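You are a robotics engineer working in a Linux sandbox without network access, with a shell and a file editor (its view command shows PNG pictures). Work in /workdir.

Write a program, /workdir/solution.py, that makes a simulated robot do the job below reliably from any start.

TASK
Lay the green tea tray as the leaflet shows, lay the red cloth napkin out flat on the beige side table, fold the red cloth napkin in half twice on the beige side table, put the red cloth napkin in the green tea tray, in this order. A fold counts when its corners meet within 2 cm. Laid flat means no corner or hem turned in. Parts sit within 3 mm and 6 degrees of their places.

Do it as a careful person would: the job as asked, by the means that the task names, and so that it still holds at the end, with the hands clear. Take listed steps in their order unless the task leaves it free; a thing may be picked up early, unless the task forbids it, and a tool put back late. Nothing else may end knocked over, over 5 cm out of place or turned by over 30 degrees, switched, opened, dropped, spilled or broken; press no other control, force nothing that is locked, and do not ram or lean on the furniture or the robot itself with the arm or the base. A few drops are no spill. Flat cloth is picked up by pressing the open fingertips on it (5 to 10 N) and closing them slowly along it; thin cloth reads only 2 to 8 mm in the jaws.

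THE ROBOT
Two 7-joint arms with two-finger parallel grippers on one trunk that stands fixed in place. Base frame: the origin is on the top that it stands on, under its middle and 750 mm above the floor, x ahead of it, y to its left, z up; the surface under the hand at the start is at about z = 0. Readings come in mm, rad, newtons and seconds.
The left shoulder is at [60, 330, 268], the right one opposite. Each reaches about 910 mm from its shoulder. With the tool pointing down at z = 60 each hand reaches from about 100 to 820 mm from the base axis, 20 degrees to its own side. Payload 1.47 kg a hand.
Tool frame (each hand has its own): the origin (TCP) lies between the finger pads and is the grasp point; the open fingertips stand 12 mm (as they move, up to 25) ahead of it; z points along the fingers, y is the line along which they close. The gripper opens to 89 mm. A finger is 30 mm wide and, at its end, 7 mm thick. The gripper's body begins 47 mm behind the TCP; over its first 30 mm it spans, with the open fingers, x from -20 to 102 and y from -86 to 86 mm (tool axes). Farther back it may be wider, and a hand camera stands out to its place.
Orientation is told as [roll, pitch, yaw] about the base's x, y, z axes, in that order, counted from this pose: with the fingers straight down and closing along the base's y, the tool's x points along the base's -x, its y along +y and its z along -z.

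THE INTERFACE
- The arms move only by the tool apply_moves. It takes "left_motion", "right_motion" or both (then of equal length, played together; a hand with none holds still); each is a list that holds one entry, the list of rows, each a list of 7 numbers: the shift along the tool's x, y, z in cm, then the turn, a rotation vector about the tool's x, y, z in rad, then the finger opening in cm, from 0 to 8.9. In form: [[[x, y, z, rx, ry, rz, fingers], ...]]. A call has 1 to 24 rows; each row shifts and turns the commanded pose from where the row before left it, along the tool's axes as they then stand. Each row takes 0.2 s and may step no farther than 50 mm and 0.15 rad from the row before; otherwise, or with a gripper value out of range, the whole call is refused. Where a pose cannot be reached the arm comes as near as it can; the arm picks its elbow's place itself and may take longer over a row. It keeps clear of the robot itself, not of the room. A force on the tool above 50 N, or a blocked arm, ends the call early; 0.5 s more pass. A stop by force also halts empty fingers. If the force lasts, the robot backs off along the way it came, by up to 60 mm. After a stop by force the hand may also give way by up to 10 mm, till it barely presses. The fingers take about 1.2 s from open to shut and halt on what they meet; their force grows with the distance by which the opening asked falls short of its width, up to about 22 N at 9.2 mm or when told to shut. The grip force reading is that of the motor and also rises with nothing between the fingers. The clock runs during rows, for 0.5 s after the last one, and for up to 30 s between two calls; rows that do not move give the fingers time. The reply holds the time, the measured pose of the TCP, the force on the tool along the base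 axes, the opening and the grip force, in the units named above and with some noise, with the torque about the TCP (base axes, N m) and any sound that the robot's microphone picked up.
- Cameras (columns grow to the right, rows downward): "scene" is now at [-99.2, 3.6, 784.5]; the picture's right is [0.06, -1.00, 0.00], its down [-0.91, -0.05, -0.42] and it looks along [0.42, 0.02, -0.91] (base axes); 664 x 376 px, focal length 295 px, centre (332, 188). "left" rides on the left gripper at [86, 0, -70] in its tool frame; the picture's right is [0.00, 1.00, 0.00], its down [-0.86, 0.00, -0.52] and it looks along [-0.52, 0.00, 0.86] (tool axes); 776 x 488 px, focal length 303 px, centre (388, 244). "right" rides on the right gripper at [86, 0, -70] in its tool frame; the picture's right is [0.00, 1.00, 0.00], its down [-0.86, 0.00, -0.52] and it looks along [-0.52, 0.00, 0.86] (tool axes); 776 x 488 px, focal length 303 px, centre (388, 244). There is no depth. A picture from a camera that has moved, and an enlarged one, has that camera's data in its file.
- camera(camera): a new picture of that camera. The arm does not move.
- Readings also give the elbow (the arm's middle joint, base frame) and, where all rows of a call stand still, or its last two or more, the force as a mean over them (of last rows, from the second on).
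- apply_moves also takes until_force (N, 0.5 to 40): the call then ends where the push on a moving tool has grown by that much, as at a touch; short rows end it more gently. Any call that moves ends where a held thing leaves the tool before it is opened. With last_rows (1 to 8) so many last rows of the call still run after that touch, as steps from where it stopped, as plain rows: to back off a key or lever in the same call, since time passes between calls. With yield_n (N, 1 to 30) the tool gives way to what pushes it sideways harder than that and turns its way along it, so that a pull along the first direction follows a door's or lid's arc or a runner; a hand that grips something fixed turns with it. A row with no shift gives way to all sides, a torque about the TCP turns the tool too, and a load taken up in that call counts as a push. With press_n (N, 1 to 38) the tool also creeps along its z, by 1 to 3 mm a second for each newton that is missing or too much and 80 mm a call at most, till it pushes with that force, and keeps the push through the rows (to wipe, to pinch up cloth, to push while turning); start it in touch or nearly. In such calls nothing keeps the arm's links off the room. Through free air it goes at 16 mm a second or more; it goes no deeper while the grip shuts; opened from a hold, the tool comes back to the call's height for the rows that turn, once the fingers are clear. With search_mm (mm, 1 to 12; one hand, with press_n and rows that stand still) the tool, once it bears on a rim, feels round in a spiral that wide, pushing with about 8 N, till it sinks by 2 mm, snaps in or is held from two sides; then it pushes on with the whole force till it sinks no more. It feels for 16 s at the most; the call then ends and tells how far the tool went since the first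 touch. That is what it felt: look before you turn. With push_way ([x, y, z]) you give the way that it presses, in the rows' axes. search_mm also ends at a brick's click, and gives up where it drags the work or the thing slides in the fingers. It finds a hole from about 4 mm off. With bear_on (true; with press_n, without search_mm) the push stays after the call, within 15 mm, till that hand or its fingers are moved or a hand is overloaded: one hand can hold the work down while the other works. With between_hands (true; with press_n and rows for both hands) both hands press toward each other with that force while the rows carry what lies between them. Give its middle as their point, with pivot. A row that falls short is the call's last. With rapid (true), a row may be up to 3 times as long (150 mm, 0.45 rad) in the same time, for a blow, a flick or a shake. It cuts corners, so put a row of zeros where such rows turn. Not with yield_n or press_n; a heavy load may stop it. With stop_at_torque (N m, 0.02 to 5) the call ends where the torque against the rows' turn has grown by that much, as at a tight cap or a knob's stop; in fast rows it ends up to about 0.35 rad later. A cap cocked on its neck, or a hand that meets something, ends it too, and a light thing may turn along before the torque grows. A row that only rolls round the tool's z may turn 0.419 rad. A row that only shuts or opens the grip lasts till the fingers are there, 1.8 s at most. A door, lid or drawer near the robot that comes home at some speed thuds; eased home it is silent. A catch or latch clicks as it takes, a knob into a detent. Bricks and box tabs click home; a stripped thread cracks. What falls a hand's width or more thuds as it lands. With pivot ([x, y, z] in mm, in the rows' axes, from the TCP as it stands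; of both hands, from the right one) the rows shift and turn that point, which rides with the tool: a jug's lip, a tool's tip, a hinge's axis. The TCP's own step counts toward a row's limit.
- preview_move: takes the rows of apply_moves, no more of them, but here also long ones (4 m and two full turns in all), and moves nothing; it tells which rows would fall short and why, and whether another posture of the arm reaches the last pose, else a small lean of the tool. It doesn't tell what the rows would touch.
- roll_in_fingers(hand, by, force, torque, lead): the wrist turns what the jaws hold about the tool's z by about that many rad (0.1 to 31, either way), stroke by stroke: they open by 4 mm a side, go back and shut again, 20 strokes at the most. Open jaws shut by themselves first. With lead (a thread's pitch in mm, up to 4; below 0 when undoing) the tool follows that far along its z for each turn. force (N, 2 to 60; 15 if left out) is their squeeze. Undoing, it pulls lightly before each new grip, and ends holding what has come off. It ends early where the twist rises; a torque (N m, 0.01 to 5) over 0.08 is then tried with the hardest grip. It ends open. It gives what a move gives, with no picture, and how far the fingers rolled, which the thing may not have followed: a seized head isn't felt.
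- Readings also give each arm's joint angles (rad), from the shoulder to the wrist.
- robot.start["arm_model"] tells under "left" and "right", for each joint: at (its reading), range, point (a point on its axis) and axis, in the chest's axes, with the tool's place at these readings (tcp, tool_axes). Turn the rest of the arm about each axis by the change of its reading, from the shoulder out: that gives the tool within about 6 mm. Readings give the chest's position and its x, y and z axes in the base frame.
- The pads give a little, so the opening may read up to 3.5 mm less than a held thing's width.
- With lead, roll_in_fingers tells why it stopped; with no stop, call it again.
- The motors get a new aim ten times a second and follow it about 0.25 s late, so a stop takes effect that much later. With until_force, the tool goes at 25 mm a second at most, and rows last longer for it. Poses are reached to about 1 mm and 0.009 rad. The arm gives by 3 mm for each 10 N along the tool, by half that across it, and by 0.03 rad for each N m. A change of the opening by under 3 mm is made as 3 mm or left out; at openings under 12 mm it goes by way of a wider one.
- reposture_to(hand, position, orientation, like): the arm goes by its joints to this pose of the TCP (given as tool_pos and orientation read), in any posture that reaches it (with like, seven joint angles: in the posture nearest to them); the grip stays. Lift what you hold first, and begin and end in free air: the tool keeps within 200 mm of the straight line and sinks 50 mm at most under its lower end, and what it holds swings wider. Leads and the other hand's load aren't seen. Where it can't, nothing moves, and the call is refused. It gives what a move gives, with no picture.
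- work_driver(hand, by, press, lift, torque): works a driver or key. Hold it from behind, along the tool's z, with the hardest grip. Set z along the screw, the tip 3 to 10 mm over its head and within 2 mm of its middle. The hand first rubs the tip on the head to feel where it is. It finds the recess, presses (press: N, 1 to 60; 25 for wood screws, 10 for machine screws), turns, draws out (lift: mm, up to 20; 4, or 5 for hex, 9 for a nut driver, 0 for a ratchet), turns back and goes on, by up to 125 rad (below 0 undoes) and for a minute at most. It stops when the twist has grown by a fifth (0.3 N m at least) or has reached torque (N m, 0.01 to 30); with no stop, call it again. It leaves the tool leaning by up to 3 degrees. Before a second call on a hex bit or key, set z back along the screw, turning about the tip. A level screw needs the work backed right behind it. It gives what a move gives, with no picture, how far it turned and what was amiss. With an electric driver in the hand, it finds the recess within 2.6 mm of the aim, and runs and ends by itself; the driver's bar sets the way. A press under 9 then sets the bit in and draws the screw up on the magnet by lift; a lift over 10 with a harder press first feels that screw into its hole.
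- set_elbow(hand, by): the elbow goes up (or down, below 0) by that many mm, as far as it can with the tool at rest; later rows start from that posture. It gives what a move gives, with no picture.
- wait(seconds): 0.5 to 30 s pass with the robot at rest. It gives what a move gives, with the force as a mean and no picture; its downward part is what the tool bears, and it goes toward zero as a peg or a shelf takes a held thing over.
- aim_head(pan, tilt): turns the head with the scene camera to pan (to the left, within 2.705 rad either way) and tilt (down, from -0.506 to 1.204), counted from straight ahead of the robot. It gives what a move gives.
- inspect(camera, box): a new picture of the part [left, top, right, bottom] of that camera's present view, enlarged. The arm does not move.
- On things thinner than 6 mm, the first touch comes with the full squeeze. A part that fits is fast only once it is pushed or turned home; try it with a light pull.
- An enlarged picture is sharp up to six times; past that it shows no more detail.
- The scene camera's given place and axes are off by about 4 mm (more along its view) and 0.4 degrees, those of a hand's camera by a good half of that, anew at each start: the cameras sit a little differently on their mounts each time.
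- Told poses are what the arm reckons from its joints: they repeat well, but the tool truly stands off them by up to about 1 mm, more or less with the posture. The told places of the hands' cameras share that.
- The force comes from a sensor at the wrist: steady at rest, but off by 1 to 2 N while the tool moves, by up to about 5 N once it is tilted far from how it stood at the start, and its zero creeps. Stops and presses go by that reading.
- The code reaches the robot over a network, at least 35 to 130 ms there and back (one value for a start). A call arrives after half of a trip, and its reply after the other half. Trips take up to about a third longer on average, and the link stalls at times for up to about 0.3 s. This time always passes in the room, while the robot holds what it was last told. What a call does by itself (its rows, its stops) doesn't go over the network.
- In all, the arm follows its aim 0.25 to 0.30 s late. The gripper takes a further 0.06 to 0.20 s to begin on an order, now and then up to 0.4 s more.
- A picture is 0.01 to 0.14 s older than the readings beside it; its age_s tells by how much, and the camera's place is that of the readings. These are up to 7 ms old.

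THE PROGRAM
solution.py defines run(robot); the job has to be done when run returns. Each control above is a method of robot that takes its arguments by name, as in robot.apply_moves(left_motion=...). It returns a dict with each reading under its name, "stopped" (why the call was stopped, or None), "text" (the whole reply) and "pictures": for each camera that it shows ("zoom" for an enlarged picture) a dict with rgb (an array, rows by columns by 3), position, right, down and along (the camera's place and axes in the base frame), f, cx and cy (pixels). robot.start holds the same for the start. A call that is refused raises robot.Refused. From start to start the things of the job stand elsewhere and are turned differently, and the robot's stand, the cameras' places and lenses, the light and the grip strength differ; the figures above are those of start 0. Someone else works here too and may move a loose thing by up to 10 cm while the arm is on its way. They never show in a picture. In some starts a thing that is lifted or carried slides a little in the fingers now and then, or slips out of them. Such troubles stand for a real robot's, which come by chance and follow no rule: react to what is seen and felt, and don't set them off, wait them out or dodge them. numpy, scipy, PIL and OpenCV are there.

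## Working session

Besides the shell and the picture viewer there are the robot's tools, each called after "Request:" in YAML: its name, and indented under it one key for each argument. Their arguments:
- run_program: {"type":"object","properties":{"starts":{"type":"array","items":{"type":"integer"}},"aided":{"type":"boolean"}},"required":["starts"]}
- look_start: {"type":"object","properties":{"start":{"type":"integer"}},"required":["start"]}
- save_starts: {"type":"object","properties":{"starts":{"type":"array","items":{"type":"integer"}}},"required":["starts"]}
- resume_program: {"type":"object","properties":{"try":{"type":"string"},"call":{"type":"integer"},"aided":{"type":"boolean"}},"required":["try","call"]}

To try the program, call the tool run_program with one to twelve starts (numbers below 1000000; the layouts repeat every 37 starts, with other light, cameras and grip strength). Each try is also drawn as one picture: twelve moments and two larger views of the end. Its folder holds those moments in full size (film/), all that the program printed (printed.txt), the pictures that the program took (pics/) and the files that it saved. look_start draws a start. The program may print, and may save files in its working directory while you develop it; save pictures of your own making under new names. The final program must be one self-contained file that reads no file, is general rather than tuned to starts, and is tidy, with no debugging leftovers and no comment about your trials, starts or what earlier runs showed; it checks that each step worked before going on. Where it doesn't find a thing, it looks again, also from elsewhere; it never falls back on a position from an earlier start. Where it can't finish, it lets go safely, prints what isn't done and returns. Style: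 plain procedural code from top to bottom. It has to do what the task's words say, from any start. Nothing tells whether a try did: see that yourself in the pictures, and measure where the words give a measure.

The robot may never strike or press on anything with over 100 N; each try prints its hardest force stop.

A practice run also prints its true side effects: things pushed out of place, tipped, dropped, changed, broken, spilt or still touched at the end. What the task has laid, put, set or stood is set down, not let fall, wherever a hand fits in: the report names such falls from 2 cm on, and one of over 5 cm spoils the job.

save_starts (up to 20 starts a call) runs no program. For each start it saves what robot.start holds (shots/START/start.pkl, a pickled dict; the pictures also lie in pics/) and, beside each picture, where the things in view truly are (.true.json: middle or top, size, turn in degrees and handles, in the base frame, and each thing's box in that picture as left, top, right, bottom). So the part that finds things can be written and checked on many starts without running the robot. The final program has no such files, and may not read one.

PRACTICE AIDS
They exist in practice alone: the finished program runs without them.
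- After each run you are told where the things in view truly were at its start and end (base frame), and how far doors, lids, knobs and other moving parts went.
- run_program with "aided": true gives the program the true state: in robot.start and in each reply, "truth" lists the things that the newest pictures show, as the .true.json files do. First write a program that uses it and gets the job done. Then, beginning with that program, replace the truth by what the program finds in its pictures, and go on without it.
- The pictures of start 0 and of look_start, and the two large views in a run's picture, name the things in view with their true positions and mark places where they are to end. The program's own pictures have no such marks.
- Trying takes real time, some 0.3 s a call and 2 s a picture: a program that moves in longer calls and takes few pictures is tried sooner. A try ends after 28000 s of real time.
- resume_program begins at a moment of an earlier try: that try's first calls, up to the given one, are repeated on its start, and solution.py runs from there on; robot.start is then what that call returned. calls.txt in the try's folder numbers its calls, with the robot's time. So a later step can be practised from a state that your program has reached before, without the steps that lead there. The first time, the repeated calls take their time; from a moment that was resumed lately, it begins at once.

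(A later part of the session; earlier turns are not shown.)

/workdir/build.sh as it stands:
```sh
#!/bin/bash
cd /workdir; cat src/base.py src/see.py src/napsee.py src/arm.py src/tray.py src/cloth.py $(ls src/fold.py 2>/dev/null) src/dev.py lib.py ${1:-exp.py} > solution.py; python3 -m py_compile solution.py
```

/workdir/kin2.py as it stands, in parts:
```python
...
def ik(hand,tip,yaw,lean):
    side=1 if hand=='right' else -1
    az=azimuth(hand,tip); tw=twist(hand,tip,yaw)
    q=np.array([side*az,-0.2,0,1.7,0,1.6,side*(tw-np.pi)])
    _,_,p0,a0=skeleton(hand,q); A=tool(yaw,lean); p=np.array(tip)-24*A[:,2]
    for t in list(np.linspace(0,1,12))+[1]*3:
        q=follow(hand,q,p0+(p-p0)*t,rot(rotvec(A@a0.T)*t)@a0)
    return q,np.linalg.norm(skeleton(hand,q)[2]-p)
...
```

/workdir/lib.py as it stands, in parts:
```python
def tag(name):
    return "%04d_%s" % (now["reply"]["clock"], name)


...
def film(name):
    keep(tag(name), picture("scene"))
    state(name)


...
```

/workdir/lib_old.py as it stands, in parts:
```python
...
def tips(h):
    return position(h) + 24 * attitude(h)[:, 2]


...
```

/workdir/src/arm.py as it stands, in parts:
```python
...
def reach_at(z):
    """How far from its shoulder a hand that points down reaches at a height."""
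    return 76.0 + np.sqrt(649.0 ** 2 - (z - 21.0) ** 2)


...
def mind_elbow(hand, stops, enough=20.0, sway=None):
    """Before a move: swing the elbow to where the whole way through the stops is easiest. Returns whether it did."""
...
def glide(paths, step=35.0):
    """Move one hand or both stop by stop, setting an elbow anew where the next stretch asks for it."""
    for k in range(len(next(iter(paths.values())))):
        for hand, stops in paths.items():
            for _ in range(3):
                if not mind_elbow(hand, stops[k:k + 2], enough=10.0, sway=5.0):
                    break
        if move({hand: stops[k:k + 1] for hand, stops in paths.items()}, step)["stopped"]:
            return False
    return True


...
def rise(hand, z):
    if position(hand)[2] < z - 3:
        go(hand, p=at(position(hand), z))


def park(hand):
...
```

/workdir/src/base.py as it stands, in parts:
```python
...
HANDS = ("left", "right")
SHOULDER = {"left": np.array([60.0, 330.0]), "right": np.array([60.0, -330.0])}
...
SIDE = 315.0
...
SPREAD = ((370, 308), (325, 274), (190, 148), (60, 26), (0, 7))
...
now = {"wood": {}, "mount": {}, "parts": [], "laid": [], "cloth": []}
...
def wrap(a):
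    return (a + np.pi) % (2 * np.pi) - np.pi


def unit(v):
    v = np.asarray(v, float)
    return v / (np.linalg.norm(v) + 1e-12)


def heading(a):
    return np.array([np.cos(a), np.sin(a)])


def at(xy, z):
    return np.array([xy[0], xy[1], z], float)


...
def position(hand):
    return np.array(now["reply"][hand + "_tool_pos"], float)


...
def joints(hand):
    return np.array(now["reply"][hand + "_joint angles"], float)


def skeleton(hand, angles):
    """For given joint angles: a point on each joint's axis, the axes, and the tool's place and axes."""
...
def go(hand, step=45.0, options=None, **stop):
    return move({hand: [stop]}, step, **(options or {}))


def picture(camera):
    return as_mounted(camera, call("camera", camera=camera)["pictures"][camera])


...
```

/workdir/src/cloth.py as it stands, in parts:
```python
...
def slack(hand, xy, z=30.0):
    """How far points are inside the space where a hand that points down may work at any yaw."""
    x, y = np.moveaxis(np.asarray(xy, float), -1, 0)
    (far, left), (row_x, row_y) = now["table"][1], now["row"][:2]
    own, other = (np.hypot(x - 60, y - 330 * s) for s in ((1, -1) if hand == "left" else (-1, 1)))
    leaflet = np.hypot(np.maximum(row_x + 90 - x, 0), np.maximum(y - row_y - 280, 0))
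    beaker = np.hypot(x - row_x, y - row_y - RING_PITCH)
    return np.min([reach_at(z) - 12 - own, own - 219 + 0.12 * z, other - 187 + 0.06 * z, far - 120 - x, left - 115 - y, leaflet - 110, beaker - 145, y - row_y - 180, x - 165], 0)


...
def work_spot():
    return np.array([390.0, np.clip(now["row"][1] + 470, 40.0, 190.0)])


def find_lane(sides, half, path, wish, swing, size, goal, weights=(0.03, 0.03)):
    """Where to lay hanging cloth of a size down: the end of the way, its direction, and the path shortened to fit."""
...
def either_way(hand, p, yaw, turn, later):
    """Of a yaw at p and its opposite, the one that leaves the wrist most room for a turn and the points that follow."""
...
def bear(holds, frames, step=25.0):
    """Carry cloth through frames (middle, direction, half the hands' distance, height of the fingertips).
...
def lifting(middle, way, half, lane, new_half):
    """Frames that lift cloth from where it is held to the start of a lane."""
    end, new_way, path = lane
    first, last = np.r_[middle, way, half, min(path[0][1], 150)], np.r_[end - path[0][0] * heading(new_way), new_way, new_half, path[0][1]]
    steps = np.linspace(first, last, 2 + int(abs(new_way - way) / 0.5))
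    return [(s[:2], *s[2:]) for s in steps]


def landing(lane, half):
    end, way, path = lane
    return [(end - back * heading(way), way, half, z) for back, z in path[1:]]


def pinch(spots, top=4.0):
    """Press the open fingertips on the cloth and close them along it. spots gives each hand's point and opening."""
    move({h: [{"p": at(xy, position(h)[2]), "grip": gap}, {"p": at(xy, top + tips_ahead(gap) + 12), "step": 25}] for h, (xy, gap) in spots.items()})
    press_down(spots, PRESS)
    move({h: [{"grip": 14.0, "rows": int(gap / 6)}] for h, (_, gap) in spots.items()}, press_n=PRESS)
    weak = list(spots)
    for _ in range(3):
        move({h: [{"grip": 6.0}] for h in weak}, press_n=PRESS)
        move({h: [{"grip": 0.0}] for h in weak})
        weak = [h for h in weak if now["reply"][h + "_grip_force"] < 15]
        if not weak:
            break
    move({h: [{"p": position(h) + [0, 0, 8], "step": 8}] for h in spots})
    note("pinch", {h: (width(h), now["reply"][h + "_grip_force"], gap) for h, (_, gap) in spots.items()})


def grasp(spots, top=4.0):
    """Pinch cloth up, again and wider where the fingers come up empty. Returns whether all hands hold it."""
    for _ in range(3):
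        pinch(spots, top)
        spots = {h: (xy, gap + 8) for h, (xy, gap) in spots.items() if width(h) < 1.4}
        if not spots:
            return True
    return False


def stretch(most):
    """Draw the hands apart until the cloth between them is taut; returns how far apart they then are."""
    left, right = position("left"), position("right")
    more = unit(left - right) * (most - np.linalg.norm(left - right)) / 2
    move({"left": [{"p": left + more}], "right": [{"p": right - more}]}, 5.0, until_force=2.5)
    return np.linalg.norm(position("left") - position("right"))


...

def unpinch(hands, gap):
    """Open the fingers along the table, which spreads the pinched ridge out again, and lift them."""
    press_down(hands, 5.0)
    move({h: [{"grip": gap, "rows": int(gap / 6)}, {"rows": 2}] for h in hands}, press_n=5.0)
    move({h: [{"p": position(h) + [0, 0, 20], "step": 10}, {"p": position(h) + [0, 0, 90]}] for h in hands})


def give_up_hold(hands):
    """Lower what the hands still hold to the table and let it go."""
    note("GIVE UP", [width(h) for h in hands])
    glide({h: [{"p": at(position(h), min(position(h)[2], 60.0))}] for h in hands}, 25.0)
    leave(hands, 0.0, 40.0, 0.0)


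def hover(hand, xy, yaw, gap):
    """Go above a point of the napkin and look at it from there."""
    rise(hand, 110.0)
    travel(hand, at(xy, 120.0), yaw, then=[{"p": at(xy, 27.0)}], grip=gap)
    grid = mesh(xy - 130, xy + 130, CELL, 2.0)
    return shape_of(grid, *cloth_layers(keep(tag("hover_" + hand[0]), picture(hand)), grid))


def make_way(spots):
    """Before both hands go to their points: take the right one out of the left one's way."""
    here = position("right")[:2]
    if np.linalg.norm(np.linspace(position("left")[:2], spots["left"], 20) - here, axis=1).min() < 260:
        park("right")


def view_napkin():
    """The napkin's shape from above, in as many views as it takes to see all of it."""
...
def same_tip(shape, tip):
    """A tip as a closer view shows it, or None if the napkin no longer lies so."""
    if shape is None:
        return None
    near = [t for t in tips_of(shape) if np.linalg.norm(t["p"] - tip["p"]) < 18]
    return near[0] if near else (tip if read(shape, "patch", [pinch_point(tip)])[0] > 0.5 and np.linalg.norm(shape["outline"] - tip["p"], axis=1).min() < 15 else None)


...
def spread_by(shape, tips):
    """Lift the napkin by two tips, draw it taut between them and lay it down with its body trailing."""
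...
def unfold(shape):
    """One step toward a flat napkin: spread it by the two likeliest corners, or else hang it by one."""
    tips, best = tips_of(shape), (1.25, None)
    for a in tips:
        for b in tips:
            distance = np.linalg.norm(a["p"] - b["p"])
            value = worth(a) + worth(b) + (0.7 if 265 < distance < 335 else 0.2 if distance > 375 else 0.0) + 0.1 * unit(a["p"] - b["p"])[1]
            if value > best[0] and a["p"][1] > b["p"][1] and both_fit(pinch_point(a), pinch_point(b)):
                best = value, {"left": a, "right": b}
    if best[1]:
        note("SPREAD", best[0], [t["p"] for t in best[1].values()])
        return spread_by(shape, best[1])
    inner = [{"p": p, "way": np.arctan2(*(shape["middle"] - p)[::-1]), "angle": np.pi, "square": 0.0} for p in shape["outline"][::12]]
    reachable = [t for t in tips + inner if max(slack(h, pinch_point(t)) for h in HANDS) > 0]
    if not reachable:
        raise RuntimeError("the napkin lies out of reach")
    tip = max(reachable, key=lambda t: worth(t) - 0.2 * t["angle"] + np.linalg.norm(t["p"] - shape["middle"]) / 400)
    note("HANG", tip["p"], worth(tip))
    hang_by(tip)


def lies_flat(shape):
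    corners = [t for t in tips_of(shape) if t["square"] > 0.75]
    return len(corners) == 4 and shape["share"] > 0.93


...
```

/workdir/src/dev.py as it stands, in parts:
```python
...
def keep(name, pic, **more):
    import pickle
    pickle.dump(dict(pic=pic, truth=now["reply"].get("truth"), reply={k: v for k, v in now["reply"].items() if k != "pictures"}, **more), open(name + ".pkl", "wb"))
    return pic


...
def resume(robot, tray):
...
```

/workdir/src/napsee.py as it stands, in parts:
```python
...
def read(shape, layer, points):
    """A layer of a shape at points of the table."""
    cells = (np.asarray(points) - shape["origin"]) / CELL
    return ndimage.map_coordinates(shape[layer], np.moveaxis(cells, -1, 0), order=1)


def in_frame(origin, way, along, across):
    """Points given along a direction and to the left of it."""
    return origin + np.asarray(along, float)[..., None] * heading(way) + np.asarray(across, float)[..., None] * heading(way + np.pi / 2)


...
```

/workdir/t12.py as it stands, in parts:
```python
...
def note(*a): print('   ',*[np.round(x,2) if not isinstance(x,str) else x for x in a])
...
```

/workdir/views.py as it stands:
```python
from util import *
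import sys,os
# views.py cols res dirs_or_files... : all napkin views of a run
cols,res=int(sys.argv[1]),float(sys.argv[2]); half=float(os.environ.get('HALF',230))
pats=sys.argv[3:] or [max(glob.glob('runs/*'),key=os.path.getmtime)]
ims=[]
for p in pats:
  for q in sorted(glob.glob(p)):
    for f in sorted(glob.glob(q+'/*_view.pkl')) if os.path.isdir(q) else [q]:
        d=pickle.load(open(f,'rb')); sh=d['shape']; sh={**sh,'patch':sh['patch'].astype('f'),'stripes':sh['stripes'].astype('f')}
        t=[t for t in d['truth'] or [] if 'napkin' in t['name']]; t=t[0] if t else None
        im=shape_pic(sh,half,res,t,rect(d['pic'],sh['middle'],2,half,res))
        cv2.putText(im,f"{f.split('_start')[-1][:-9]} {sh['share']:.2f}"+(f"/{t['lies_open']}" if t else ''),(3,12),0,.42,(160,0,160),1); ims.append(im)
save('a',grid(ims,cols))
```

```bash
cd /workdir; HALF=220 python3 views.py 2 0.8 runs/062_start2; cat util.py | head -80
```

```text
import json,cv2,numpy as np,pickle,glob
exec(open('/workdir/src/base.py').read())
exec(open('/workdir/src/see.py').read())
np.set_printoptions(precision=2,suppress=True,linewidth=170)
def load(png):
    p=json.load(open(png[:-4]+'.json'))
    p={k:(np.array(v) if isinstance(v,list) else v) for k,v in p.items()}
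    p['camera']=png;p['rgb']=cv2.imread(png)[:,:,::-1].copy(); return p
def rect(pic,c,z,half,res):
    g=np.arange(-half,half+1e-6,res)
    X,Y=np.meshgrid(c[0]-g,c[1]-g,indexing='ij')
    uv=project(pic,np.stack([X,Y,np.full_like(X,z)],-1)).astype('f')
    return cv2.remap(pic['rgb'],uv[...,0]-.5,uv[...,1]-.5,cv2.INTER_LINEAR)
def save(name,im): cv2.imwrite('/workdir/v/'+name+'.png',np.ascontiguousarray(im[:,:,::-1]) if im.ndim==3 else im)
def grid(ims,cols):
    ims=list(ims)
    h=max(i.shape[0] for i in ims);w=max(i.shape[1] for i in ims)
    ims=[np.pad(i if i.ndim==3 else np.dstack([i]*3),((0,h-i.shape[0]),(0,w-i.shape[1]),(0,0))) for i in ims]
    while len(ims)%cols: ims.append(ims[0]*0)
    return np.vstack([np.hstack(ims[i:i+cols]) for i in range(0,len(ims),cols)])
def circ(c,r,z,n=90):
    a=np.linspace(0,2*np.pi,n); return np.stack([c[0]+r*np.cos(a),c[1]+r*np.sin(a),np.full(n,z)],-1)
def draw(im,pic,P,col=(255,0,255),k=1):
    uv=(project(pic,P)*k-.5)*16
    cv2.polylines(im,[uv.astype(np.int32)],False,col,1,cv2.LINE_AA,4)
exec(open('/workdir/src/napsee.py').read())
def shape_pic(shape,half=250,res=1.0,d=None,rgb=None):
    c=shape['middle']; 
    if rgb is None:
        g=np.arange(-half,half,res); X,Y=np.meshgrid(c[0]-g,c[1]-g,indexing='ij'); P=np.dstack([X,Y])
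        im=np.dstack([read(shape,'patch',P)*150+read(shape,'stripes',P)*100,read(shape,'stripes',P)*200,0*X]).astype(np.uint8)
    else: im=rgb.copy()
    px=lambda q:(int((half-(q[1]-c[1]))/res),int((half-(q[0]-c[0]))/res))
    for q,h in zip(shape['outline'],shape['hidden']):
        if h: cv2.circle(im,px(q),1,(0,0,255),-1)
    for t in tips_of(shape):
        cv2.line(im,px(t['p']),px(t['p']+28*heading(t['way'])),(0,255,0),1); cv2.putText(im,f"{np.degrees(t['angle']):.0f}/{t['square']:.1f}",tuple(np.array(px(t['p']))+[-25,-4]),0,.45,(0,70,0) if rgb is not None else (0,255,0),1)
    for i,p in enumerate(d['own_corners'] if d else []):
        cv2.circle(im,px(p),3,(0,255,255),1); cv2.putText(im,f'{i}:{int(p[2])}',tuple(np.array(px(p))+[4,10]),0,.4,(0,0,255),1)
    return im
```

View /workdir/v/a.png

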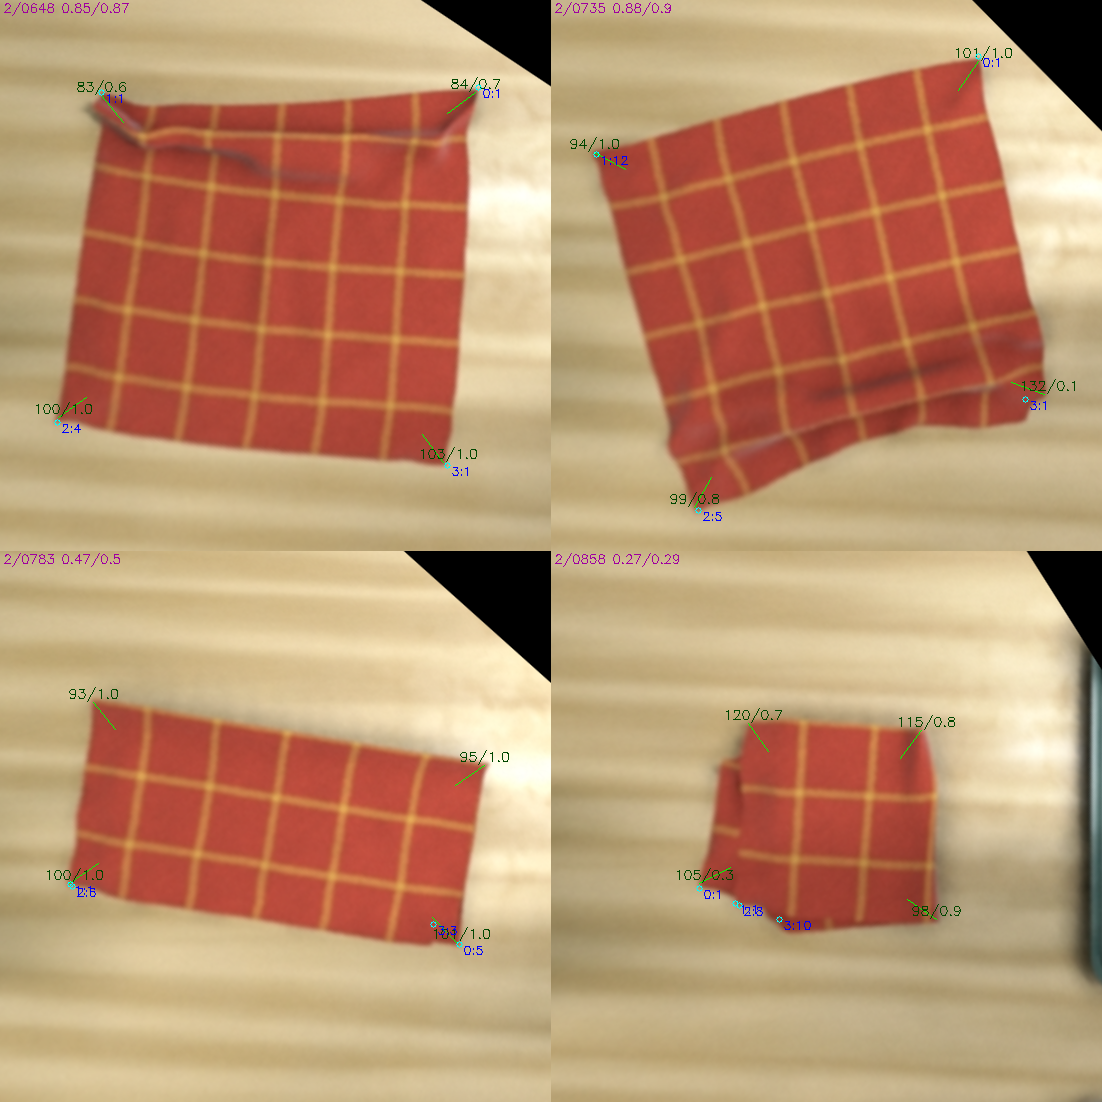

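```bash
cd /workdir; cat kin2.py | head -70; python3 - <<'E'
import json
for l in open('runs/062_start2/joints.txt'):
    r=json.loads(l)
    if 708<r[1]<736: print(r[0],r[1],r[2],r[4],r[5],r[6])
E
```

```text
from util import *
import re
exec(open('src/arm.py').read())
exec(re.search(r'^ARM = .*$',open('src/dev.py').read(),re.M).group(0))
now.update(arm=ARM,chest=np.array([0,0,268.]))
def balls(hand, angles, gap=40.0):
    points, pivots, tcp, axes = skeleton(hand, angles)
    wrist = tcp - 262 * axes[:, 2]
    bend = points[5] - 270 * pivots[4] * np.sign((points[5] - points[3]) @ pivots[4])
    limbs = [(points[1], points[3], 55), (points[3], bend, 55), (bend, points[5], 48), (points[5], wrist, 52), (wrist, tcp - 170 * axes[:, 2], 42)]
    rows = [(*p, r) for a, b, r in limbs for p in np.linspace(a, b, int(np.linalg.norm(b - a) / 30) + 2)]
    parts = [(0, y, z, 39) for y in (-26, 0, 26) for z in (-105, -140)] + [(86, 0, -78, 26), (60, 0, -125, 16), (-50, 0, -125, 27)]
    parts += [(0, s * (gap / 2 + y), z, r) for s in (-1, 1) for y, z, r in ((22, -55, 22), (10, -25, 18), (0, 10, 16))]
    return np.array(rows + [(*(tcp + axes @ p[:3]), p[3]) for p in parts])
def lean_to(way, angle): return angle * np.array([-way[1], way[0]])
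def ik(hand,tip,yaw,lean):
    side=1 if hand=='right' else -1
    az=azimuth(hand,tip); tw=twist(hand,tip,yaw)
    q=np.array([side*az,-0.2,0,1.7,0,1.6,side*(tw-np.pi)])
    _,_,p0,a0=skeleton(hand,q); A=tool(yaw,lean); p=np.array(tip)-24*A[:,2]
    for t in list(np.linspace(0,1,12))+[1]*3:
        q=follow(hand,q,p0+(p-p0)*t,rot(rotvec(A@a0.T)*t)@a0)
    return q,np.linalg.norm(skeleton(hand,q)[2]-p)
def gap_between(ql,qr,gl=2,gr=2):
    a,b=balls('left',ql,gl),balls('right',qr,gr)
    d=np.linalg.norm(a[:,None,:3]-b[None,:,:3],axis=-1)-a[:,None,3]-b[None,:,3]
    i,j=np.unravel_index(d.argmin(),d.shape); return d.min(),a[i,2]
apply_moves 708.9 [523.6, 243.9, 332.2] [-0.054, -0.026, 0.232, 1.772, 0.009, 1.396, -0.311] [103.9, 320.0, 562.1] [0.5, -1.1, -0.7]
apply_moves 710.4 [482.0, 227.8, 297.6] [-0.031, -0.157, 0.248, 2.005, 0.042, 1.29, -0.284] [64.9, 317.0, 565.2] [-0.1, 0.3, -0.7]
apply_moves 712.6 [352.8, 187.3, 171.8] [0.099, -0.457, 0.346, 2.625, 0.178, 0.951, -0.18] [-26.0, 321.0, 553.0] [-0.1, 0.2, -0.7]
apply_moves 715.0 [228.0, 149.5, 49.9] [0.38, -0.433, 0.574, 3.007, 0.449, 0.553, 0.033] [-28.1, 334.1, 552.0] [-0.1, 0.3, -0.4]
apply_moves 716.2 [172.1, 131.0, 31.1] [0.611, -0.417, 0.644, 3.075, 0.569, 0.469, 0.215] [-24.2, 350.0, 552.9] [0.1, 0.3, -0.6]
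apply_moves 717.6 [171.9, 129.9, 26.0] [0.602, -0.375, 0.654, 3.072, 0.569, 0.429, 0.216] [-15.0, 342.9, 555.8] [-0.2, 0.4, 0.6]
apply_moves 718.8 [171.9, 129.9, 26.1] [0.602, -0.377, 0.654, 3.072, 0.569, 0.429, 0.216] [-15.0, 342.9, 555.8] [-0.2, 0.2, 0.2]
apply_moves 720.0 [172.7, 129.1, 25.6] [0.6, -0.37, 0.654, 3.072, 0.569, 0.421, 0.215] [-13.1, 342.0, 556.1] [-2.9, 2.8, 16.8]
apply_moves 724.3 [172.6, 129.3, 23.9] [0.595, -0.358, 0.665, 3.072, 0.562, 0.41, 0.229] [-11.0, 338.8, 557.2] [-1.3, 1.2, 6.7]
apply_moves 726.7 [171.0, 130.1, 97.0] [0.564, -0.81, 0.637, 3.014, 0.572, 0.904, 0.18] [-112.0, 402.1, 501.1] [-0.2, 0.3, -0.5]
apply_moves 727.5 [171.0, 130.2, 97.0] [0.565, -0.81, 0.635, 3.016, 0.572, 0.904, 0.18] [-111.2, 401.9, 501.0] [-0.1, 0.2, -0.5]
apply_moves 730.3 [171.0, 130.1, 97.0] [0.565, -0.81, 0.637, 3.016, 0.572, 0.904, 0.18] [-111.2, 401.9, 501.0] [-0.2, 0.2, -0.5]
apply_moves 732.1 [169.9, 130.6, 112.8] [0.494, -0.904, 0.681, 2.985, 0.614, 1.021, 0.131] [-136.1, 397.9, 480.9] [-0.2, 0.3, -0.4]
reposture_to 733.2 [169.6, 130.4, 112.9] [0.284, -1.066, 0.892, 2.957, 0.824, 1.176, -0.04] [-182.0, 358.0, 438.9] [-0.2, 0.3, -0.6]
apply_moves 735.5 [341.4, 47.5, 410.4] [-0.101, -0.536, 0.618, 1.951, 0.367, 1.45, -0.325] [-48.8, 288.1, 541.9] [-0.2, 0.2, -0.4]
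```

```bash
cd /workdir; cat > t13.py <<'E'
from kin2 import *
for wall in (483,533,583):
  now['table']=(np.array([0,-700.]),np.array([730.,wall]))
  print('wall',wall)
  for az in (-0.3,-0.7,-1.0,-1.25):
    row=[]
    for r in (225,260,300,340,380):
        worst=[]
        for z in (10,100,200,300):
            tip=at(SHOULDER['left']+r*heading(az),z)
            q,err=ik('left',tip,az+np.pi,(0,0))
            pts,piv,_,_=skeleton('left',q)
            worst.append(int(wall-(pts[3][1]+78*piv[3][1]+48)))
        row.append(worst)
    print(' az',az,row)
E
python3 t13.py
```

```text
wall 483
 az -0.3 [[10, -20, -29, -26], [23, -6, -18, -17], [35, 8, -5, -6], [45, 21, 7, 4], [55, 33, 20, 16]]
 az -0.7 [[2, -66, -84, -79], [30, -35, -60, -59], [56, -2, -32, -35], [78, 26, -4, -10], [98, 52, 22, 14]]
 az -1.0 [[6, -83, -107, -100], [43, -42, -75, -74], [77, 0, -38, -43], [106, 38, -2, -10], [132, 72, 33, 22]]
 az -1.25 [[17, -84, -111, -103], [58, -38, -75, -74], [97, 9, -34, -39], [129, 52, 7, -2], [159, 91, 47, 35]]
wall 533
 az -0.3 [[60, 29, 20, 23], [73, 43, 31, 32], [85, 58, 44, 43], [95, 71, 57, 54], [105, 83, 70, 66]]
 az -0.7 [[52, -16, -34, -29], [80, 14, -10, -9], [106, 47, 17, 14], [128, 76, 45, 39], [148, 102, 72, 64]]
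 az -1.0 [[56, -33, -57, -50], [93, 7, -25, -24], [127, 50, 11, 6], [156, 88, 47, 39], [182, 122, 83, 72]]
 az -1.25 [[67, -34, -61, -53], [108, 11, -25, -24], [147, 59, 15, 10], [179, 102, 57, 47], [209, 141, 97, 85]]
wall 583
 az -0.3 [[110, 79, 70, 73], [123, 93, 81, 82], [135, 108, 94, 93], [145, 121, 107, 104], [155, 133, 120, 116]]
 az -0.7 [[102, 33, 15, 20], [130, 64, 39, 40], [156, 97, 67, 64], [178, 126, 95, 89], [198, 152, 122, 114]]
 az -1.0 [[106, 16, -7, 0], [143, 57, 24, 25], [177, 100, 61, 56], [206, 138, 97, 89], [232, 172, 133, 122]]
 az -1.25 [[117, 15, -11, -3], [158, 61, 24, 25], [197, 109, 65, 60], [229, 152, 107, 97], [259, 191, 147, 135]]
```

```bash
cd /workdir; python3 - <<'E'
import re
s=open('src/cloth.py').read()
s=s.replace('''    return np.min([reach_at(z) - 12 - own, own - 219 + 0.12 * z, other''','''    nearest = 219 + (0.45 * max(640 - left, 0) if hand == "left" else 0)
    return np.min([reach_at(z) - 12 - own, own - nearest + 0.12 * z, other''')
s=s.replace('''def pinch(spots, top=4.0):
    """Press the open fingertips on the cloth and close them along it. spots gives each hand's point and opening."""
''','''def apart(hand, by):
    """Where a hand is after it has gone away from the other one by some distance."""
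    return position(hand) + by * unit(at(position(hand) - position("left" if hand == "right" else "right"), 0.0))


def pinch(spots, top=4.0, inward=0.0):
    """Press the open fingertips on the cloth and close them along it. spots gives each hand's point and opening."""
''')
s=s.replace('''[{"grip": 14.0, "rows": int(gap / 6)}] for h, (_, gap)''','''[{"p": apart(h, -inward), "grip": 14.0, "rows": int(gap / 6)}] for h, (_, gap)''')
s=s.replace('''def grasp(spots, top=4.0):''','''def grasp(spots, top=4.0, inward=0.0):''').replace("        pinch(spots, top)\n","        pinch(spots, top, inward)\n")
s=s.replace('''def unpinch(hands, gap):''','''def unpinch(hands, gap, outward=0.0):''').replace('''[{"grip": gap, "rows": int(gap / 6)}, {"rows": 2}]''','''[{"p": apart(h, outward), "grip": gap, "rows": int(gap / 6)}, {"rows": 2}]''')
s=s.replace('''def lies_flat(shape):''','''def hem_point(tip, side):
    """Where a flat corner is pinched with the ridge square to the hem that is to be held, and that ridge's direction."""
    ridge = tip["way"] - side * np.pi / 4
    return in_frame(tip["p"], ridge, 13.0, side * 38.0), ridge


def spread_by_hem(shape, tips):
    """Lift a napkin that is nearly flat by one hem and lay it down again with its body trailing."""
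    line = np.arctan2(*(tips["left"]["p"] - tips["right"]["p"])[::-1])
    side = 1 if (tips["left"]["p"] - shape["middle"]) @ heading(line - np.pi / 2) > 0 else -1
    sides, way, wish = {"left": side, "right": -side}, line - side * np.pi / 2, (1 - side) * np.pi / 2
    lane = find_lane(sides, 100.0, SPREAD, wish, 0.6, (SIDE, SIDE), work_spot())
    turn, spots, holds = wrap(lane[1] - way), {}, {}
    make_way({"left": tips["left"]["p"]})
    for hand, side in sides.items():
        spot, ridge = hem_point(tips[hand], side)
        yaw = either_way(hand, spot, ridge, turn, [in_frame(lane[0], lane[1], -back, side * 100.0) for back in (0, lane[2][0][0])])
        holds[hand] = side, yaw + wrap(way + np.pi - ridge) + turn - lane[1], 0.0
        tip = same_tip(hover(hand, spot, yaw, 44.0), tips[hand])
        if tip is None:
            return
        spots[hand] = hem_point(tip, side)[0], 44.0
    if not grasp(spots, inward=17.0):
        return give_up_hold(HANDS)
    film("pinched")
    left, right = position("left")[:2], position("right")[:2]
    half = np.linalg.norm(left - right) / 2
    if not bear(holds, lifting((left + right) / 2, lane[1] - turn, half, lane, half), 35.0):
        return give_up_hold(HANDS)
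    half = stretch(260.0) / 2 - 3
    note("taut", 2 * half + 6)
    film("taut")
    if not bear(holds, landing(lane, half)):
        return give_up_hold(HANDS)
    film("laid")
    for h in HANDS: keep(tag("laid_" + h[0]), picture(h))
    unpinch(HANDS, 44.0, 24.0)
    now["napkin"] = lane[0] - 140 * heading(lane[1])


def lies_flat(shape):''')
s=s.replace('''        return spread_by(shape, best[1])''','''        a, b = best[1].values()
        if shape["share"] > 0.7 and min(a["square"], b["square"]) > 0.55 and 280 < np.linalg.norm(a["p"] - b["p"]) < 330:
            return spread_by_hem(shape, best[1])
        return spread_by(shape, best[1])''')
open('src/cloth.py','w').write(s)
s=open('src/arm.py').read()
s=s.replace('''        for hand, stops in paths.items():
            for _ in range(3):
                if not mind_elbow(hand, stops[k:k + 2], enough=10.0, sway=5.0):''','''        for hand, stops in paths.items():
            ahead = stops + [{"p": at(stops[-1]["p"], max(stops[-1]["p"][2], 120.0))}]
            for _ in range(3):
                if not mind_elbow(hand, ahead[k:k + 3], enough=10.0, sway=5.0):''')
s=s.replace('''    if position(hand)[2] < z - 3:
        go(hand, p=at(position(hand), z))''','''    if position(hand)[2] < z - 3:
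        if position(hand)[2] > 80:
            mind_elbow(hand, [{"p": at(position(hand), z)}], enough=10.0)
        go(hand, p=at(position(hand), z))''')
open('src/arm.py','w').write(s)
E
cat > exp.py <<'E'
def run(robot):
    resume(robot, (372, -434))
    note("real", time.strftime("%H:%M:%S"))
    now["napkin"] = np.array([435.0, 80.0]) if now["reply"]["clock"] < 700 else np.array([330.0, 50.0])
    unfold(view_napkin())
    view_napkin()
    note("real", time.strftime("%H:%M:%S"))
E
./build.sh; grep -n "73[4-6]\.\|camera" runs/062_start2/calls.txt | tail -22
```

```text
350:350 567.2 s camera
356:356 576.2 s camera
374:374 618.5 s camera
375:375 618.6 s camera
380:380 625.2 s camera
387:387 633.7 s camera
394:394 648.7 s camera
397:397 652.5 s camera
399:399 657.1 s camera
422:422 709.0 s camera
427:427 716.3 s camera
437:437 735.5 s apply_moves
438:438 735.6 s camera
440:440 738.2 s camera
443:443 743.9 s camera
456:456 765.7 s camera
467:467 783.7 s camera
471:471 792.4 s camera
481:481 812.5 s camera
499:499 841.1 s camera
505:505 848.8 s camera
512:512 858.5 s camera
```

Request:
resume_program:
  try: "022_start2"
  call: 392
  aided: true

```text
start 2: the program ran to its end; ended at 740 s after 52 calls; force stops 0; side effects: none; picture: runs/063_start2/film.png
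truly, at the start (base frame, mm): wooden cup holder middle [394.0, 416.0, 8.0], turned -95.0 degrees; white tea beaker middle [663.0, 183.0, 38.0], turned -81.0 degrees; wooden cup holder middle [434.0, 253.0, 8.0], turned -144.0 degrees; white tea beaker middle [650.0, 344.0, 38.0], turned 70.0 degrees; brass sugar pot middle [401.0, 145.0, 24.0], turned -94.0 degrees; sugar pot lid middle [567.0, 171.0, 15.0], turned -111.0 degrees; red cloth napkin middle [244.0, 211.0, 25.0], its own corners [[282.0, 228.0, 1.0], [317.0, 132.0, 1.0], [291.0, 229.0, 40.0], [139.0, 255.0, 2.0]], 19% lying open; beige side table top [347.0, -104.0, 0.0], turned -90.0 degrees; tea tray top [372.0, -434.0, 4.0], turned -90.0 degrees; green tea tray middle [372.0, -434.0, 10.0], turned -90.0 degrees
truly, at the end (base frame, mm): wooden cup holder middle [479.0, -356.0, 12.0], turned -35.0 degrees; white tea beaker middle [481.0, -513.0, 47.0], turned 13.0 degrees; wooden cup holder middle [480.0, -513.0, 12.0], turned -64.0 degrees; white tea beaker middle [480.0, -355.0, 47.0], turned 142.0 degrees; brass sugar pot middle [480.0, -434.0, 28.0], turned 172.0 degrees; sugar pot lid middle [480.0, -434.0, 60.0], turned 156.0 degrees; red cloth napkin middle [308.0, 89.0, 5.0], its own corners [[440.0, 0.0, 1.0], [361.0, 295.0, 4.0], [400.0, 62.0, 1.0], [169.0, -76.0, 1.0]], 50% lying open; beige side table top [347.0, -104.0, 0.0], turned -90.0 degrees; tea tray top [373.0, -434.0, 4.0], turned -90.0 degrees; green tea tray middle [373.0, -434.0, 10.0], turned -90.0 degrees; tea tray leaflet middle [649.0, -489.0, 133.0], turned -91.0 degrees
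```

Request:
resume_program:
  try: "062_start2"
  call: 438
  aided: true

```text
start 2: the program ran to its end; ended at 810 s after 44 calls; force stops 0; side effects: none; picture: runs/064_start2/film.png
truly, at the start (base frame, mm): wooden cup holder middle [394.0, 416.0, 8.0], turned -95.0 degrees; white tea beaker middle [663.0, 183.0, 38.0], turned -81.0 degrees; wooden cup holder middle [434.0, 253.0, 8.0], turned -144.0 degrees; white tea beaker middle [650.0, 344.0, 38.0], turned 70.0 degrees; brass sugar pot middle [401.0, 145.0, 24.0], turned -94.0 degrees; sugar pot lid middle [567.0, 171.0, 15.0], turned -111.0 degrees; red cloth napkin middle [244.0, 211.0, 25.0], its own corners [[282.0, 228.0, 1.0], [317.0, 132.0, 1.0], [291.0, 229.0, 40.0], [139.0, 255.0, 2.0]], 19% lying open; beige side table top [347.0, -104.0, 0.0], turned -90.0 degrees; tea tray top [372.0, -434.0, 4.0], turned -90.0 degrees; green tea tray middle [372.0, -434.0, 10.0], turned -90.0 degrees
truly, at the end (base frame, mm): wooden cup holder middle [479.0, -356.0, 12.0], turned -35.0 degrees; white tea beaker middle [481.0, -513.0, 47.0], turned 13.0 degrees; wooden cup holder middle [480.0, -513.0, 12.0], turned -64.0 degrees; white tea beaker middle [480.0, -355.0, 47.0], turned 142.0 degrees; brass sugar pot middle [480.0, -434.0, 28.0], turned 172.0 degrees; sugar pot lid middle [480.0, -434.0, 60.0], turned 156.0 degrees; red cloth napkin middle [425.0, 81.0, 1.0], its own corners [[622.0, -24.0, 2.0], [529.0, 278.0, 4.0], [235.0, 183.0, 7.0], [333.0, -92.0, 1.0]], 99% lying open; beige side table top [347.0, -104.0, 0.0], turned -90.0 degrees; tea tray top [373.0, -434.0, 4.0], turned -90.0 degrees; green tea tray middle [373.0, -434.0, 10.0], turned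 -90.0 degrees; tea tray leaflet middle [649.0, -489.0, 133.0], turned -91.0 degrees
```

```bash
cd /workdir; cut -c1-240 runs/063_start2/log.txt; echo; cut -c1-240 runs/064_start2/log.txt; HALF=220 python3 views.py 2 0.8 runs/063_start2 runs/064_start2
```

```text
645 real 07:02:35
649   == view open 0.87 top 26.0 [[576, -88, 1], [572, 214, 1], [308, 249, 4], [274, -63, 1]] sides [302, 266, 313, 303] diag [430, 406]
649   saw 0.85 [314.2  297.53] [([569, 214], 81, 0.5), ([572, -85], 84, 0.7), ([311, 248], 99, 1.0), ([276, -59], 103, 1.0)]
649 SPREAD 1.82 [array([569.54, 214.27]), array([276.01, -59.83])]
649 lane [260. 126.] 2.54 (325.6, 308) free 5.09 lies 5.09
680 pinch {'left': (1.9, 22.7, 42.0), 'right': (0.0, 18.7, 42.0)}
695 pinch {'right': (1.9, 23.5, 50.0)}
701   == taut open 0.17 top 339.0 [[530, -60, 100], [617, 116, 319], [554, -36, 118], [410, -200, 317]] sides [294, 259, 295, 284] diag [38, 377]
701 lane [270.  96.] 2.69 (280.0, 245) free 4.88 lies 39.76
705 taut 379.78
708 elbow left 1.71 22.51 [476.9 201.9 134.7] [ 0.32  0.02 -0.02  2.31  0.    0.82  2.21] [ 0.04  0.02  0.26  2.31 -0.01  0.82  2.21]
710 elbow left 1.72 22.51 [476.8 201.9 134.5] [ 0.32  0.02 -0.02  2.31  0.    0.82  2.21] [ 0.04  0.02  0.26  2.31 -0.    0.82  2.21]
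711 elbow left 1.72 22.51 [476.8 201.9 134.5] [ 0.32  0.02 -0.02  2.31  0.    0.82  2.21] [ 0.04  0.02  0.26  2.31 -0.    0.82  2.21]
714 elbow left 2.32 22.46 [395.4 241.5  50.2] [ 0.3  -0.04 -0.04  2.69  0.    0.49  2.17] [ 0.02 -0.04  0.24  2.69  0.02  0.49  2.15]
715 elbow left 2.31 22.47 [395.7 241.1  50.4] [ 0.3  -0.04 -0.04  2.69  0.    0.49  2.17] [ 0.02 -0.04  0.24  2.69  0.02  0.49  2.15]
716 elbow left 2.31 22.47 [395.7 241.1  50.4] [ 0.3  -0.04 -0.04  2.69  0.    0.49  2.17] [ 0.02 -0.04  0.24  2.69  0.02  0.49  2.15]
719   == laid open 0.43 top 38.0 [[441, 11, 1], [340, 300, 17], [400, 62, 1], [164, -81, 17]] sides [306, 245, 276, 292] diag [65, 419]
732 elbow left 2.82 22.24 [351.1 263.5 111.6] [ 0.26 -0.4  -0.03  2.8  -0.02  0.74  2.15] [ 0.01 -0.41  0.23  2.8   0.13  0.75  2.04]
734 elbow left 2.72 19.52 [350.6 263.8 140.4] [ 0.02 -0.49  0.21  2.76  0.13  0.87  2.03] [-0.22 -0.53  0.46  2.75  0.29  0.89  1.91]
740   == view open 0.5 top 29.0 [[440, 0, 1], [361, 295, 4], [400, 62, 1], [169, -76, 1]] sides [305, 236, 269, 281] diag [73, 417]
740   saw 0.48 [306.95 285.33] [([169, -71], 66, 0.0), ([342, 295], 92, 0.2), ([438, 3], 101, 1.0)]
740 real 07:06:30

736 real 07:10:55
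736   == view open 0.9 top 18.0 [[512, -84, 1], [434, 222, 12], [149, 140, 5], [238, -121, 1]] sides [315, 296, 275, 276] diag [426, 395]
736   saw 0.88 [315.75 298.39] [([435, 224], 92, 1.0), ([150, 143], 97, 0.7), ([509, -82], 100, 1.0), ([241, -136], 132, 0.1)]
736 SPREAD 2.8 [array([435.48, 224.74]), array([509.1, -82.2])]
736 lane [560. 116.] 0.3 (370.0, 308) free 5.38 lies 7.46
736 elbow left -19.35 20.53 [339.3  50.1 409.8] [-0.1  -0.56  0.61  1.97  0.37  1.45 -0.32] [ 0.34 -0.45  0.33  1.98  0.17  1.39 -0.15]
776 pinch {'left': (1.9, 22.7, 44.0), 'right': (1.9, 21.6, 44.0)}
776   == pinched open 0.84 top 22.0 [[506, -46, 1], [449, 185, 1], [149, 141, 2], [233, -122, 1]] sides [237, 303, 276, 283] diag [403, 375]
776 elbow left -7.96 12.34 [434.4 164.5  30.5] [ 0.08  0.2   0.32  2.47 -0.14  0.48  0.8 ] [-0.05  0.21  0.45  2.47 -0.21  0.49  0.84]
778 elbow left 5.67 12.55 [434.4 164.5  30.5] [-0.01  0.21  0.41  2.47 -0.18  0.49  0.83] [-0.14  0.22  0.53  2.47 -0.25  0.49  0.87]
784 taut 226.82
784   == taut open 0.18 top 322.0 [[258, -110, 296], [189, 128, 293], [144, 151, 53], [240, -126, 61]] sides [247, 245, 293, 236] diag [374, 347]
785 elbow left 6.36 10.36 [216.5 126.8 298. ] [ 0.16 -0.92  0.49  2.46  0.38  1.55  0.76] None
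788 elbow left 8.53 23.28 [345.7 165.3 171.7] [-0.03 -0.47  0.53  2.6   0.28  0.98  0.59] [ 0.35 -0.41  0.16  2.61  0.08  0.95  0.76]
793   == laid open 0.92 top 21.0 [[611, 1, 1], [541, 243, 1], [237, 185, 5], [332, -94, 1]] sides [251, 309, 294, 294] diag [416, 396]
810   == view open 0.99 top 8.0 [[622, -24, 2], [529, 278, 4], [235, 183, 7], [333, -92, 1]] sides [316, 308, 292, 296] diag [438, 418]
810   saw 0.97 [314.74 313.39] [([235, 185], 95, 1.0), ([620, -23], 98, 1.0), ([529, 277], 98, 1.0), ([316, -93], 133, 0.3)]
810 real 07:14:56
```

View /workdir/v/a.png

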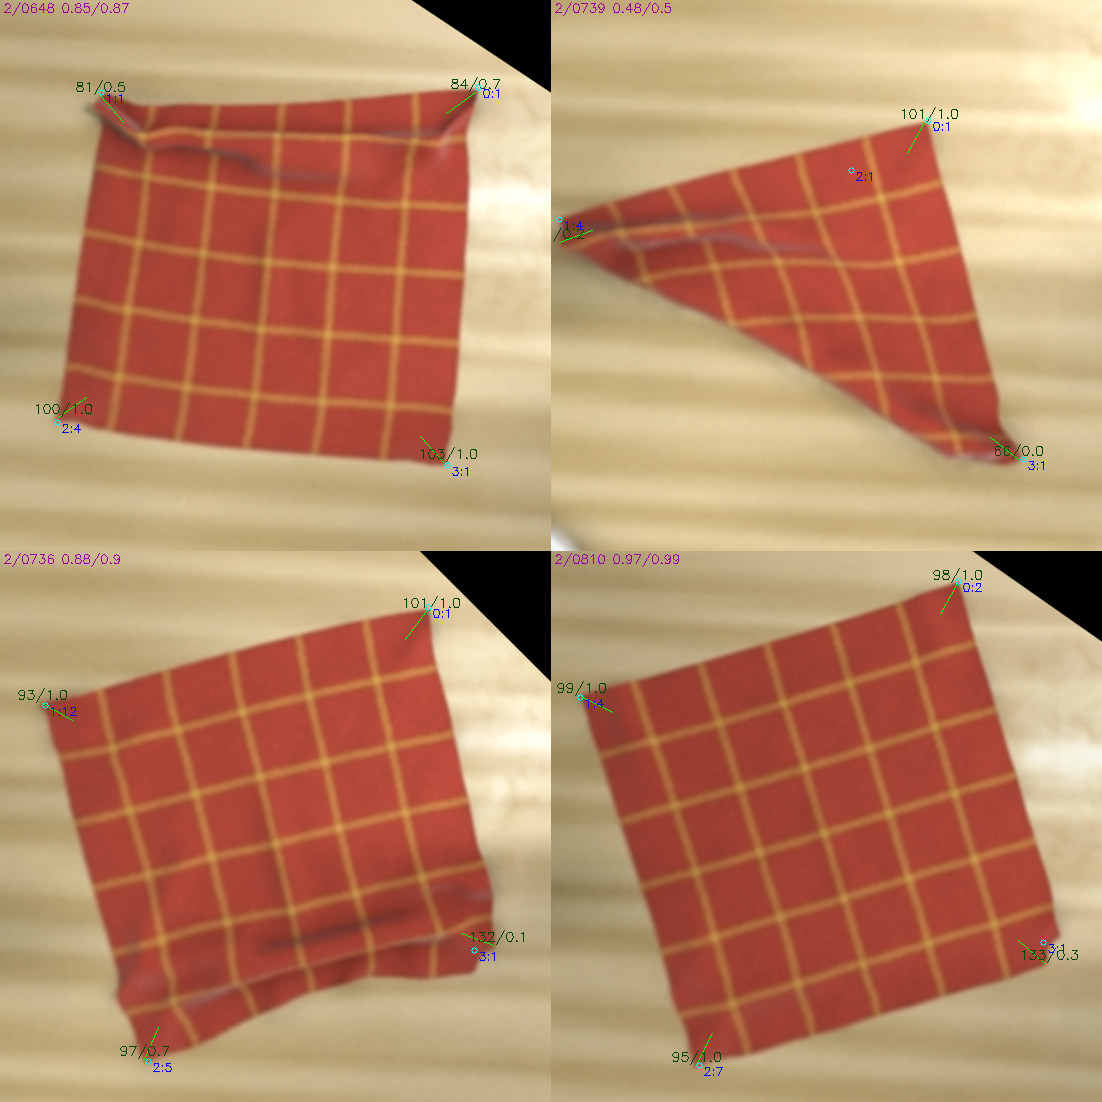

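```bash
cd /workdir
for r in 054 055 057 059 060; do echo == $r; cat runs/${r}_start2/printed.txt | cut -c1-230 | head -40; done; sed -n '/^def run/,$p' runs/055_start2/solution.py
```

```text
== 054
pinched t 746.1 r [437.2, 24.6, 33.1] [-0.002, 0.0, 1.705] F [0.2, -0.2, -0.2] w 2.7 20.3 
wide intake top 79 lower 67 [[331, -46, 1], [558, -1, 12], [572, 5, 1], [333, -37, 1]]
span 83.60428570767355
pinched t 766.5 l [427.3, 107.4, 32.3] [0.0, -0.005, -1.438] F [0.0, -0.2, -0.6] w 3.0 20.5 
GRIPPED 767.5
both intake top 73 lower 61 [[325, -31, 1], [558, 12, 13], [572, 21, 1], [327, -22, 1]]
hang nap [[438, 23, 50], [464, 20, 60], [447, 29, 43], [439, 23, 50]] top 221.0 open 0.1 {}
laid nap [[426, -5, 4], [458, 6, 1], [422, 18, 2], [426, 6, 6]] top 66.0 open 0.22 {}
done nap [[424, -6, 5], [457, 5, 1], [422, 18, 3], [425, 6, 7]] top 42.0 open 0.26 {}
== 055
pinched t 727.0 r [430.9, 72.1, 41.2] [0.0, 0.0, 1.707] F [0.4, -0.3, -0.1] w 2.3 20.4 
seed intake top 43 lower 42 [[306, -26, 2], [569, 18, 13], [578, 20, 1], [313, -21, 1]]
released intake top 36 lower 36 [[305, -27, 2], [575, 20, 14], [583, 22, 1], [312, -21, 1]]
pinched t 742.4 r [437.9, 15.6, 32.7] [0.005, 0.0, 1.702] F [0.3, -0.1, 0.0] w 2.7 22.6 
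edge intake top 72 lower 56 [[324, -39, 1], [558, 4, 13], [575, 11, 1], [325, -31, 1]]
span 98.94402214548049
pinched t 762.4 l [426.0, 113.7, 32.4] [-0.004, -0.006, -1.44] F [-0.2, 0.0, -0.7] w 2.7 22.6 
GRIPPED 763.4
both intake top 70 lower 55 [[321, -28, 1], [557, 14, 14], [572, 22, 1], [320, -20, 1]]
hang nap [[410, -5, 63], [450, 13, 64], [438, 22, 43], [417, 4, 58]] top 218.0 open 0.09 {}
laid nap [[430, -16, 1], [453, 25, 1], [423, 12, 1], [430, -9, 3]] top 63.0 open 0.21 {}
done nap [[427, -15, 1], [454, 25, 1], [422, 13, 1], [428, -8, 3]] top 35.0 open 0.26 {}
== 057
pinched t 740.6 r [438.6, 11.9, 28.6] [0.002, 0.0, 1.7] F [0.2, -0.1, 0.0] w 2.7 22.6 
wide intake top 72 lower 63 [[325, -45, 2], [559, -2, 13], [573, 5, 1], [330, -38, 1]]
span 119.99999999999923
pinched t 774.5 l [422.8, 130.8, 28.3] [0.005, -0.002, -1.447] F [0.0, -3.1, -0.7] w 2.7 23.1 
GRIPPED 775.8
both intake top 65 lower 52 [[320, -27, 2], [561, 16, 15], [577, 23, 1], [323, -23, 1]]
apart -0.19675020821202682
hang nap [[357, -16, 49], [392, -3, 55], [381, -1, 36], [355, -7, 49]] top 204.0 open 0.09 {}
laid nap [[428, -13, 2], [451, -7, 1], [425, -1, 2], [433, -8, 2]] top 49.0 open 0.21 {}
done nap [[428, -13, 2], [451, -7, 1], [425, -1, 2], [433, -8, 2]] top 28.0 open 0.26 {}
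== 059
(-155, 153, -0.25, 0.25) nap [[270, -31, 26], [300, -12, 27], [288, -9, 9], [266, -19, 24]] top 177.0 open 0.07 {}
(np.float64(1.701871804576595), array([-0.03,  0.25])) [284.2   -7.22 151.88]
(-115, 113, -0.2, 0.3) nap [[273, -30, 1], [320, -5, 1], [285, -9, 1], [276, -18, 2]] top 138.0 open 0.13 {}
(np.float64(1.703), array([-0.04,  0.29])) [324.28  -0.52 113.24]
(-55, 53, 0, 0.5) nap [[280, -28, 1], [312, 13, 6], [285, -7, 1], [286, -18, 2]] top 79.0 open 0.2 {}
(np.float64(1.7040277626153926), array([-0.06,  0.5 ])) [382.42   6.06  52.97]
(-10, 27, 0.2, 0.7) nap [[306, -21, 1], [327, 17, 7], [302, -4, 1], [306, -15, 2]] top 51.0 open 0.23 {}
(np.float64(1.7039015128221087), array([-0.1,  0.7])) [427.45  12.27  27.37]
(10, 20, 0.3, 0.8) nap [[325, -19, 1], [341, 18, 5], [316, -2, 1], [324, -14, 2]] top 43.0 open 0.24 {}
(np.float64(1.698), array([-0.1 ,  0.79])) [447.99  15.12  19.41]
laid nap [[325, -19, 1], [341, 19, 5], [316, -2, 1], [324, -13, 2]] top 43.0 open 0.24 {}
done nap [[325, -19, 1], [341, 19, 5], [316, -2, 1], [324, -14, 2]] top 27.0 open 0.26 {}
== 060
pinched t 726.7 r [426.0, 11.3, 28.3] [0.002, 0.0, 1.684] F [0.4, 0.0, 0.2] w 12.5 23.2 
wide intake top 55 lower 43 [[316, -40, 1], [567, 4, 13], [581, 14, 1], [318, -31, 1]]
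leaves [-115.  139.  154. -112.]
pinched t 748.7 l [412.4, 134.9, 29.0] [0.0, -0.002, -1.456] F [-0.1, -2.3, -0.1] w 2.7 23.5 
GRIPPED 749.8
hang nap [[276, -9, 54], [312, -8, 47], [275, 34, 1], [262, 38, 34]] top 204.0 open 0.09 {}
0 along [ 0. 24. -5. -4.] across [ 0. -8. 39. 48.] z [39. 30.  1. 21.] max 63
60 along [  0.  23. -50. -28.] across [  0. -10.  35.  41.] z [16.  7.  3.  6.] max 86
150 along [  0.   5. -53. -26.] across [ 0. -8. 46. 46.] z [1. 1. 5. 5.] max 79
230 along [  0.   6. -49. -20.] across [ 0. -8. 54. 49.] z [7. 1. 3. 8.] max 83
260 along [  0.   2. -51. -21.] across [ 0. -6. 58. 51.] z [7. 1. 3. 8.] max 84
280 along [  0.   0. -51. -22.] across [ 0. -6. 58. 50.] z [6. 1. 4. 8.] max 83
laid nap [[428, 6, 6], [430, 0, 1], [370, 58, 4], [400, 54, 8]] top 40.0 open 0.26 {}
done nap [[427, 6, 7], [429, 0, 1], [370, 58, 4], [400, 53, 8]] top 37.0 open 0.3 {}
done along [  0.   1. -50. -21.] across [ 0. -6. 58. 50.] z [7. 1. 4. 8.] max 83
def run(robot):
    resume(robot, (372, -434))
    a, b = np.array([421.0, 148.0]), np.array([441.0, -3.0])
    u = unit(a - b)
    phi = np.arctan2(u[1], u[0])
    park("left")
    rise("right", 80)
    travel("right", at(b + 75 * u, 80), phi, then=[{"p": at(b, 25)}], grip=50.0)
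    flat_pinch("right", b + 75 * u, phi, 50.0, floor=3.0, lift=20)
    intake("seed")
    go("right", p=position("right") - [0, 0, 8], step=6)
    go("right", grip=44.0, rows=3)
    go("right", p=position("right") + [0, 0, 30], step=15)
    intake("released")
    flat_pinch("right", b + 18 * u, phi, 44.0, floor=3.0)
    intake("edge")
    midline2(u)
```

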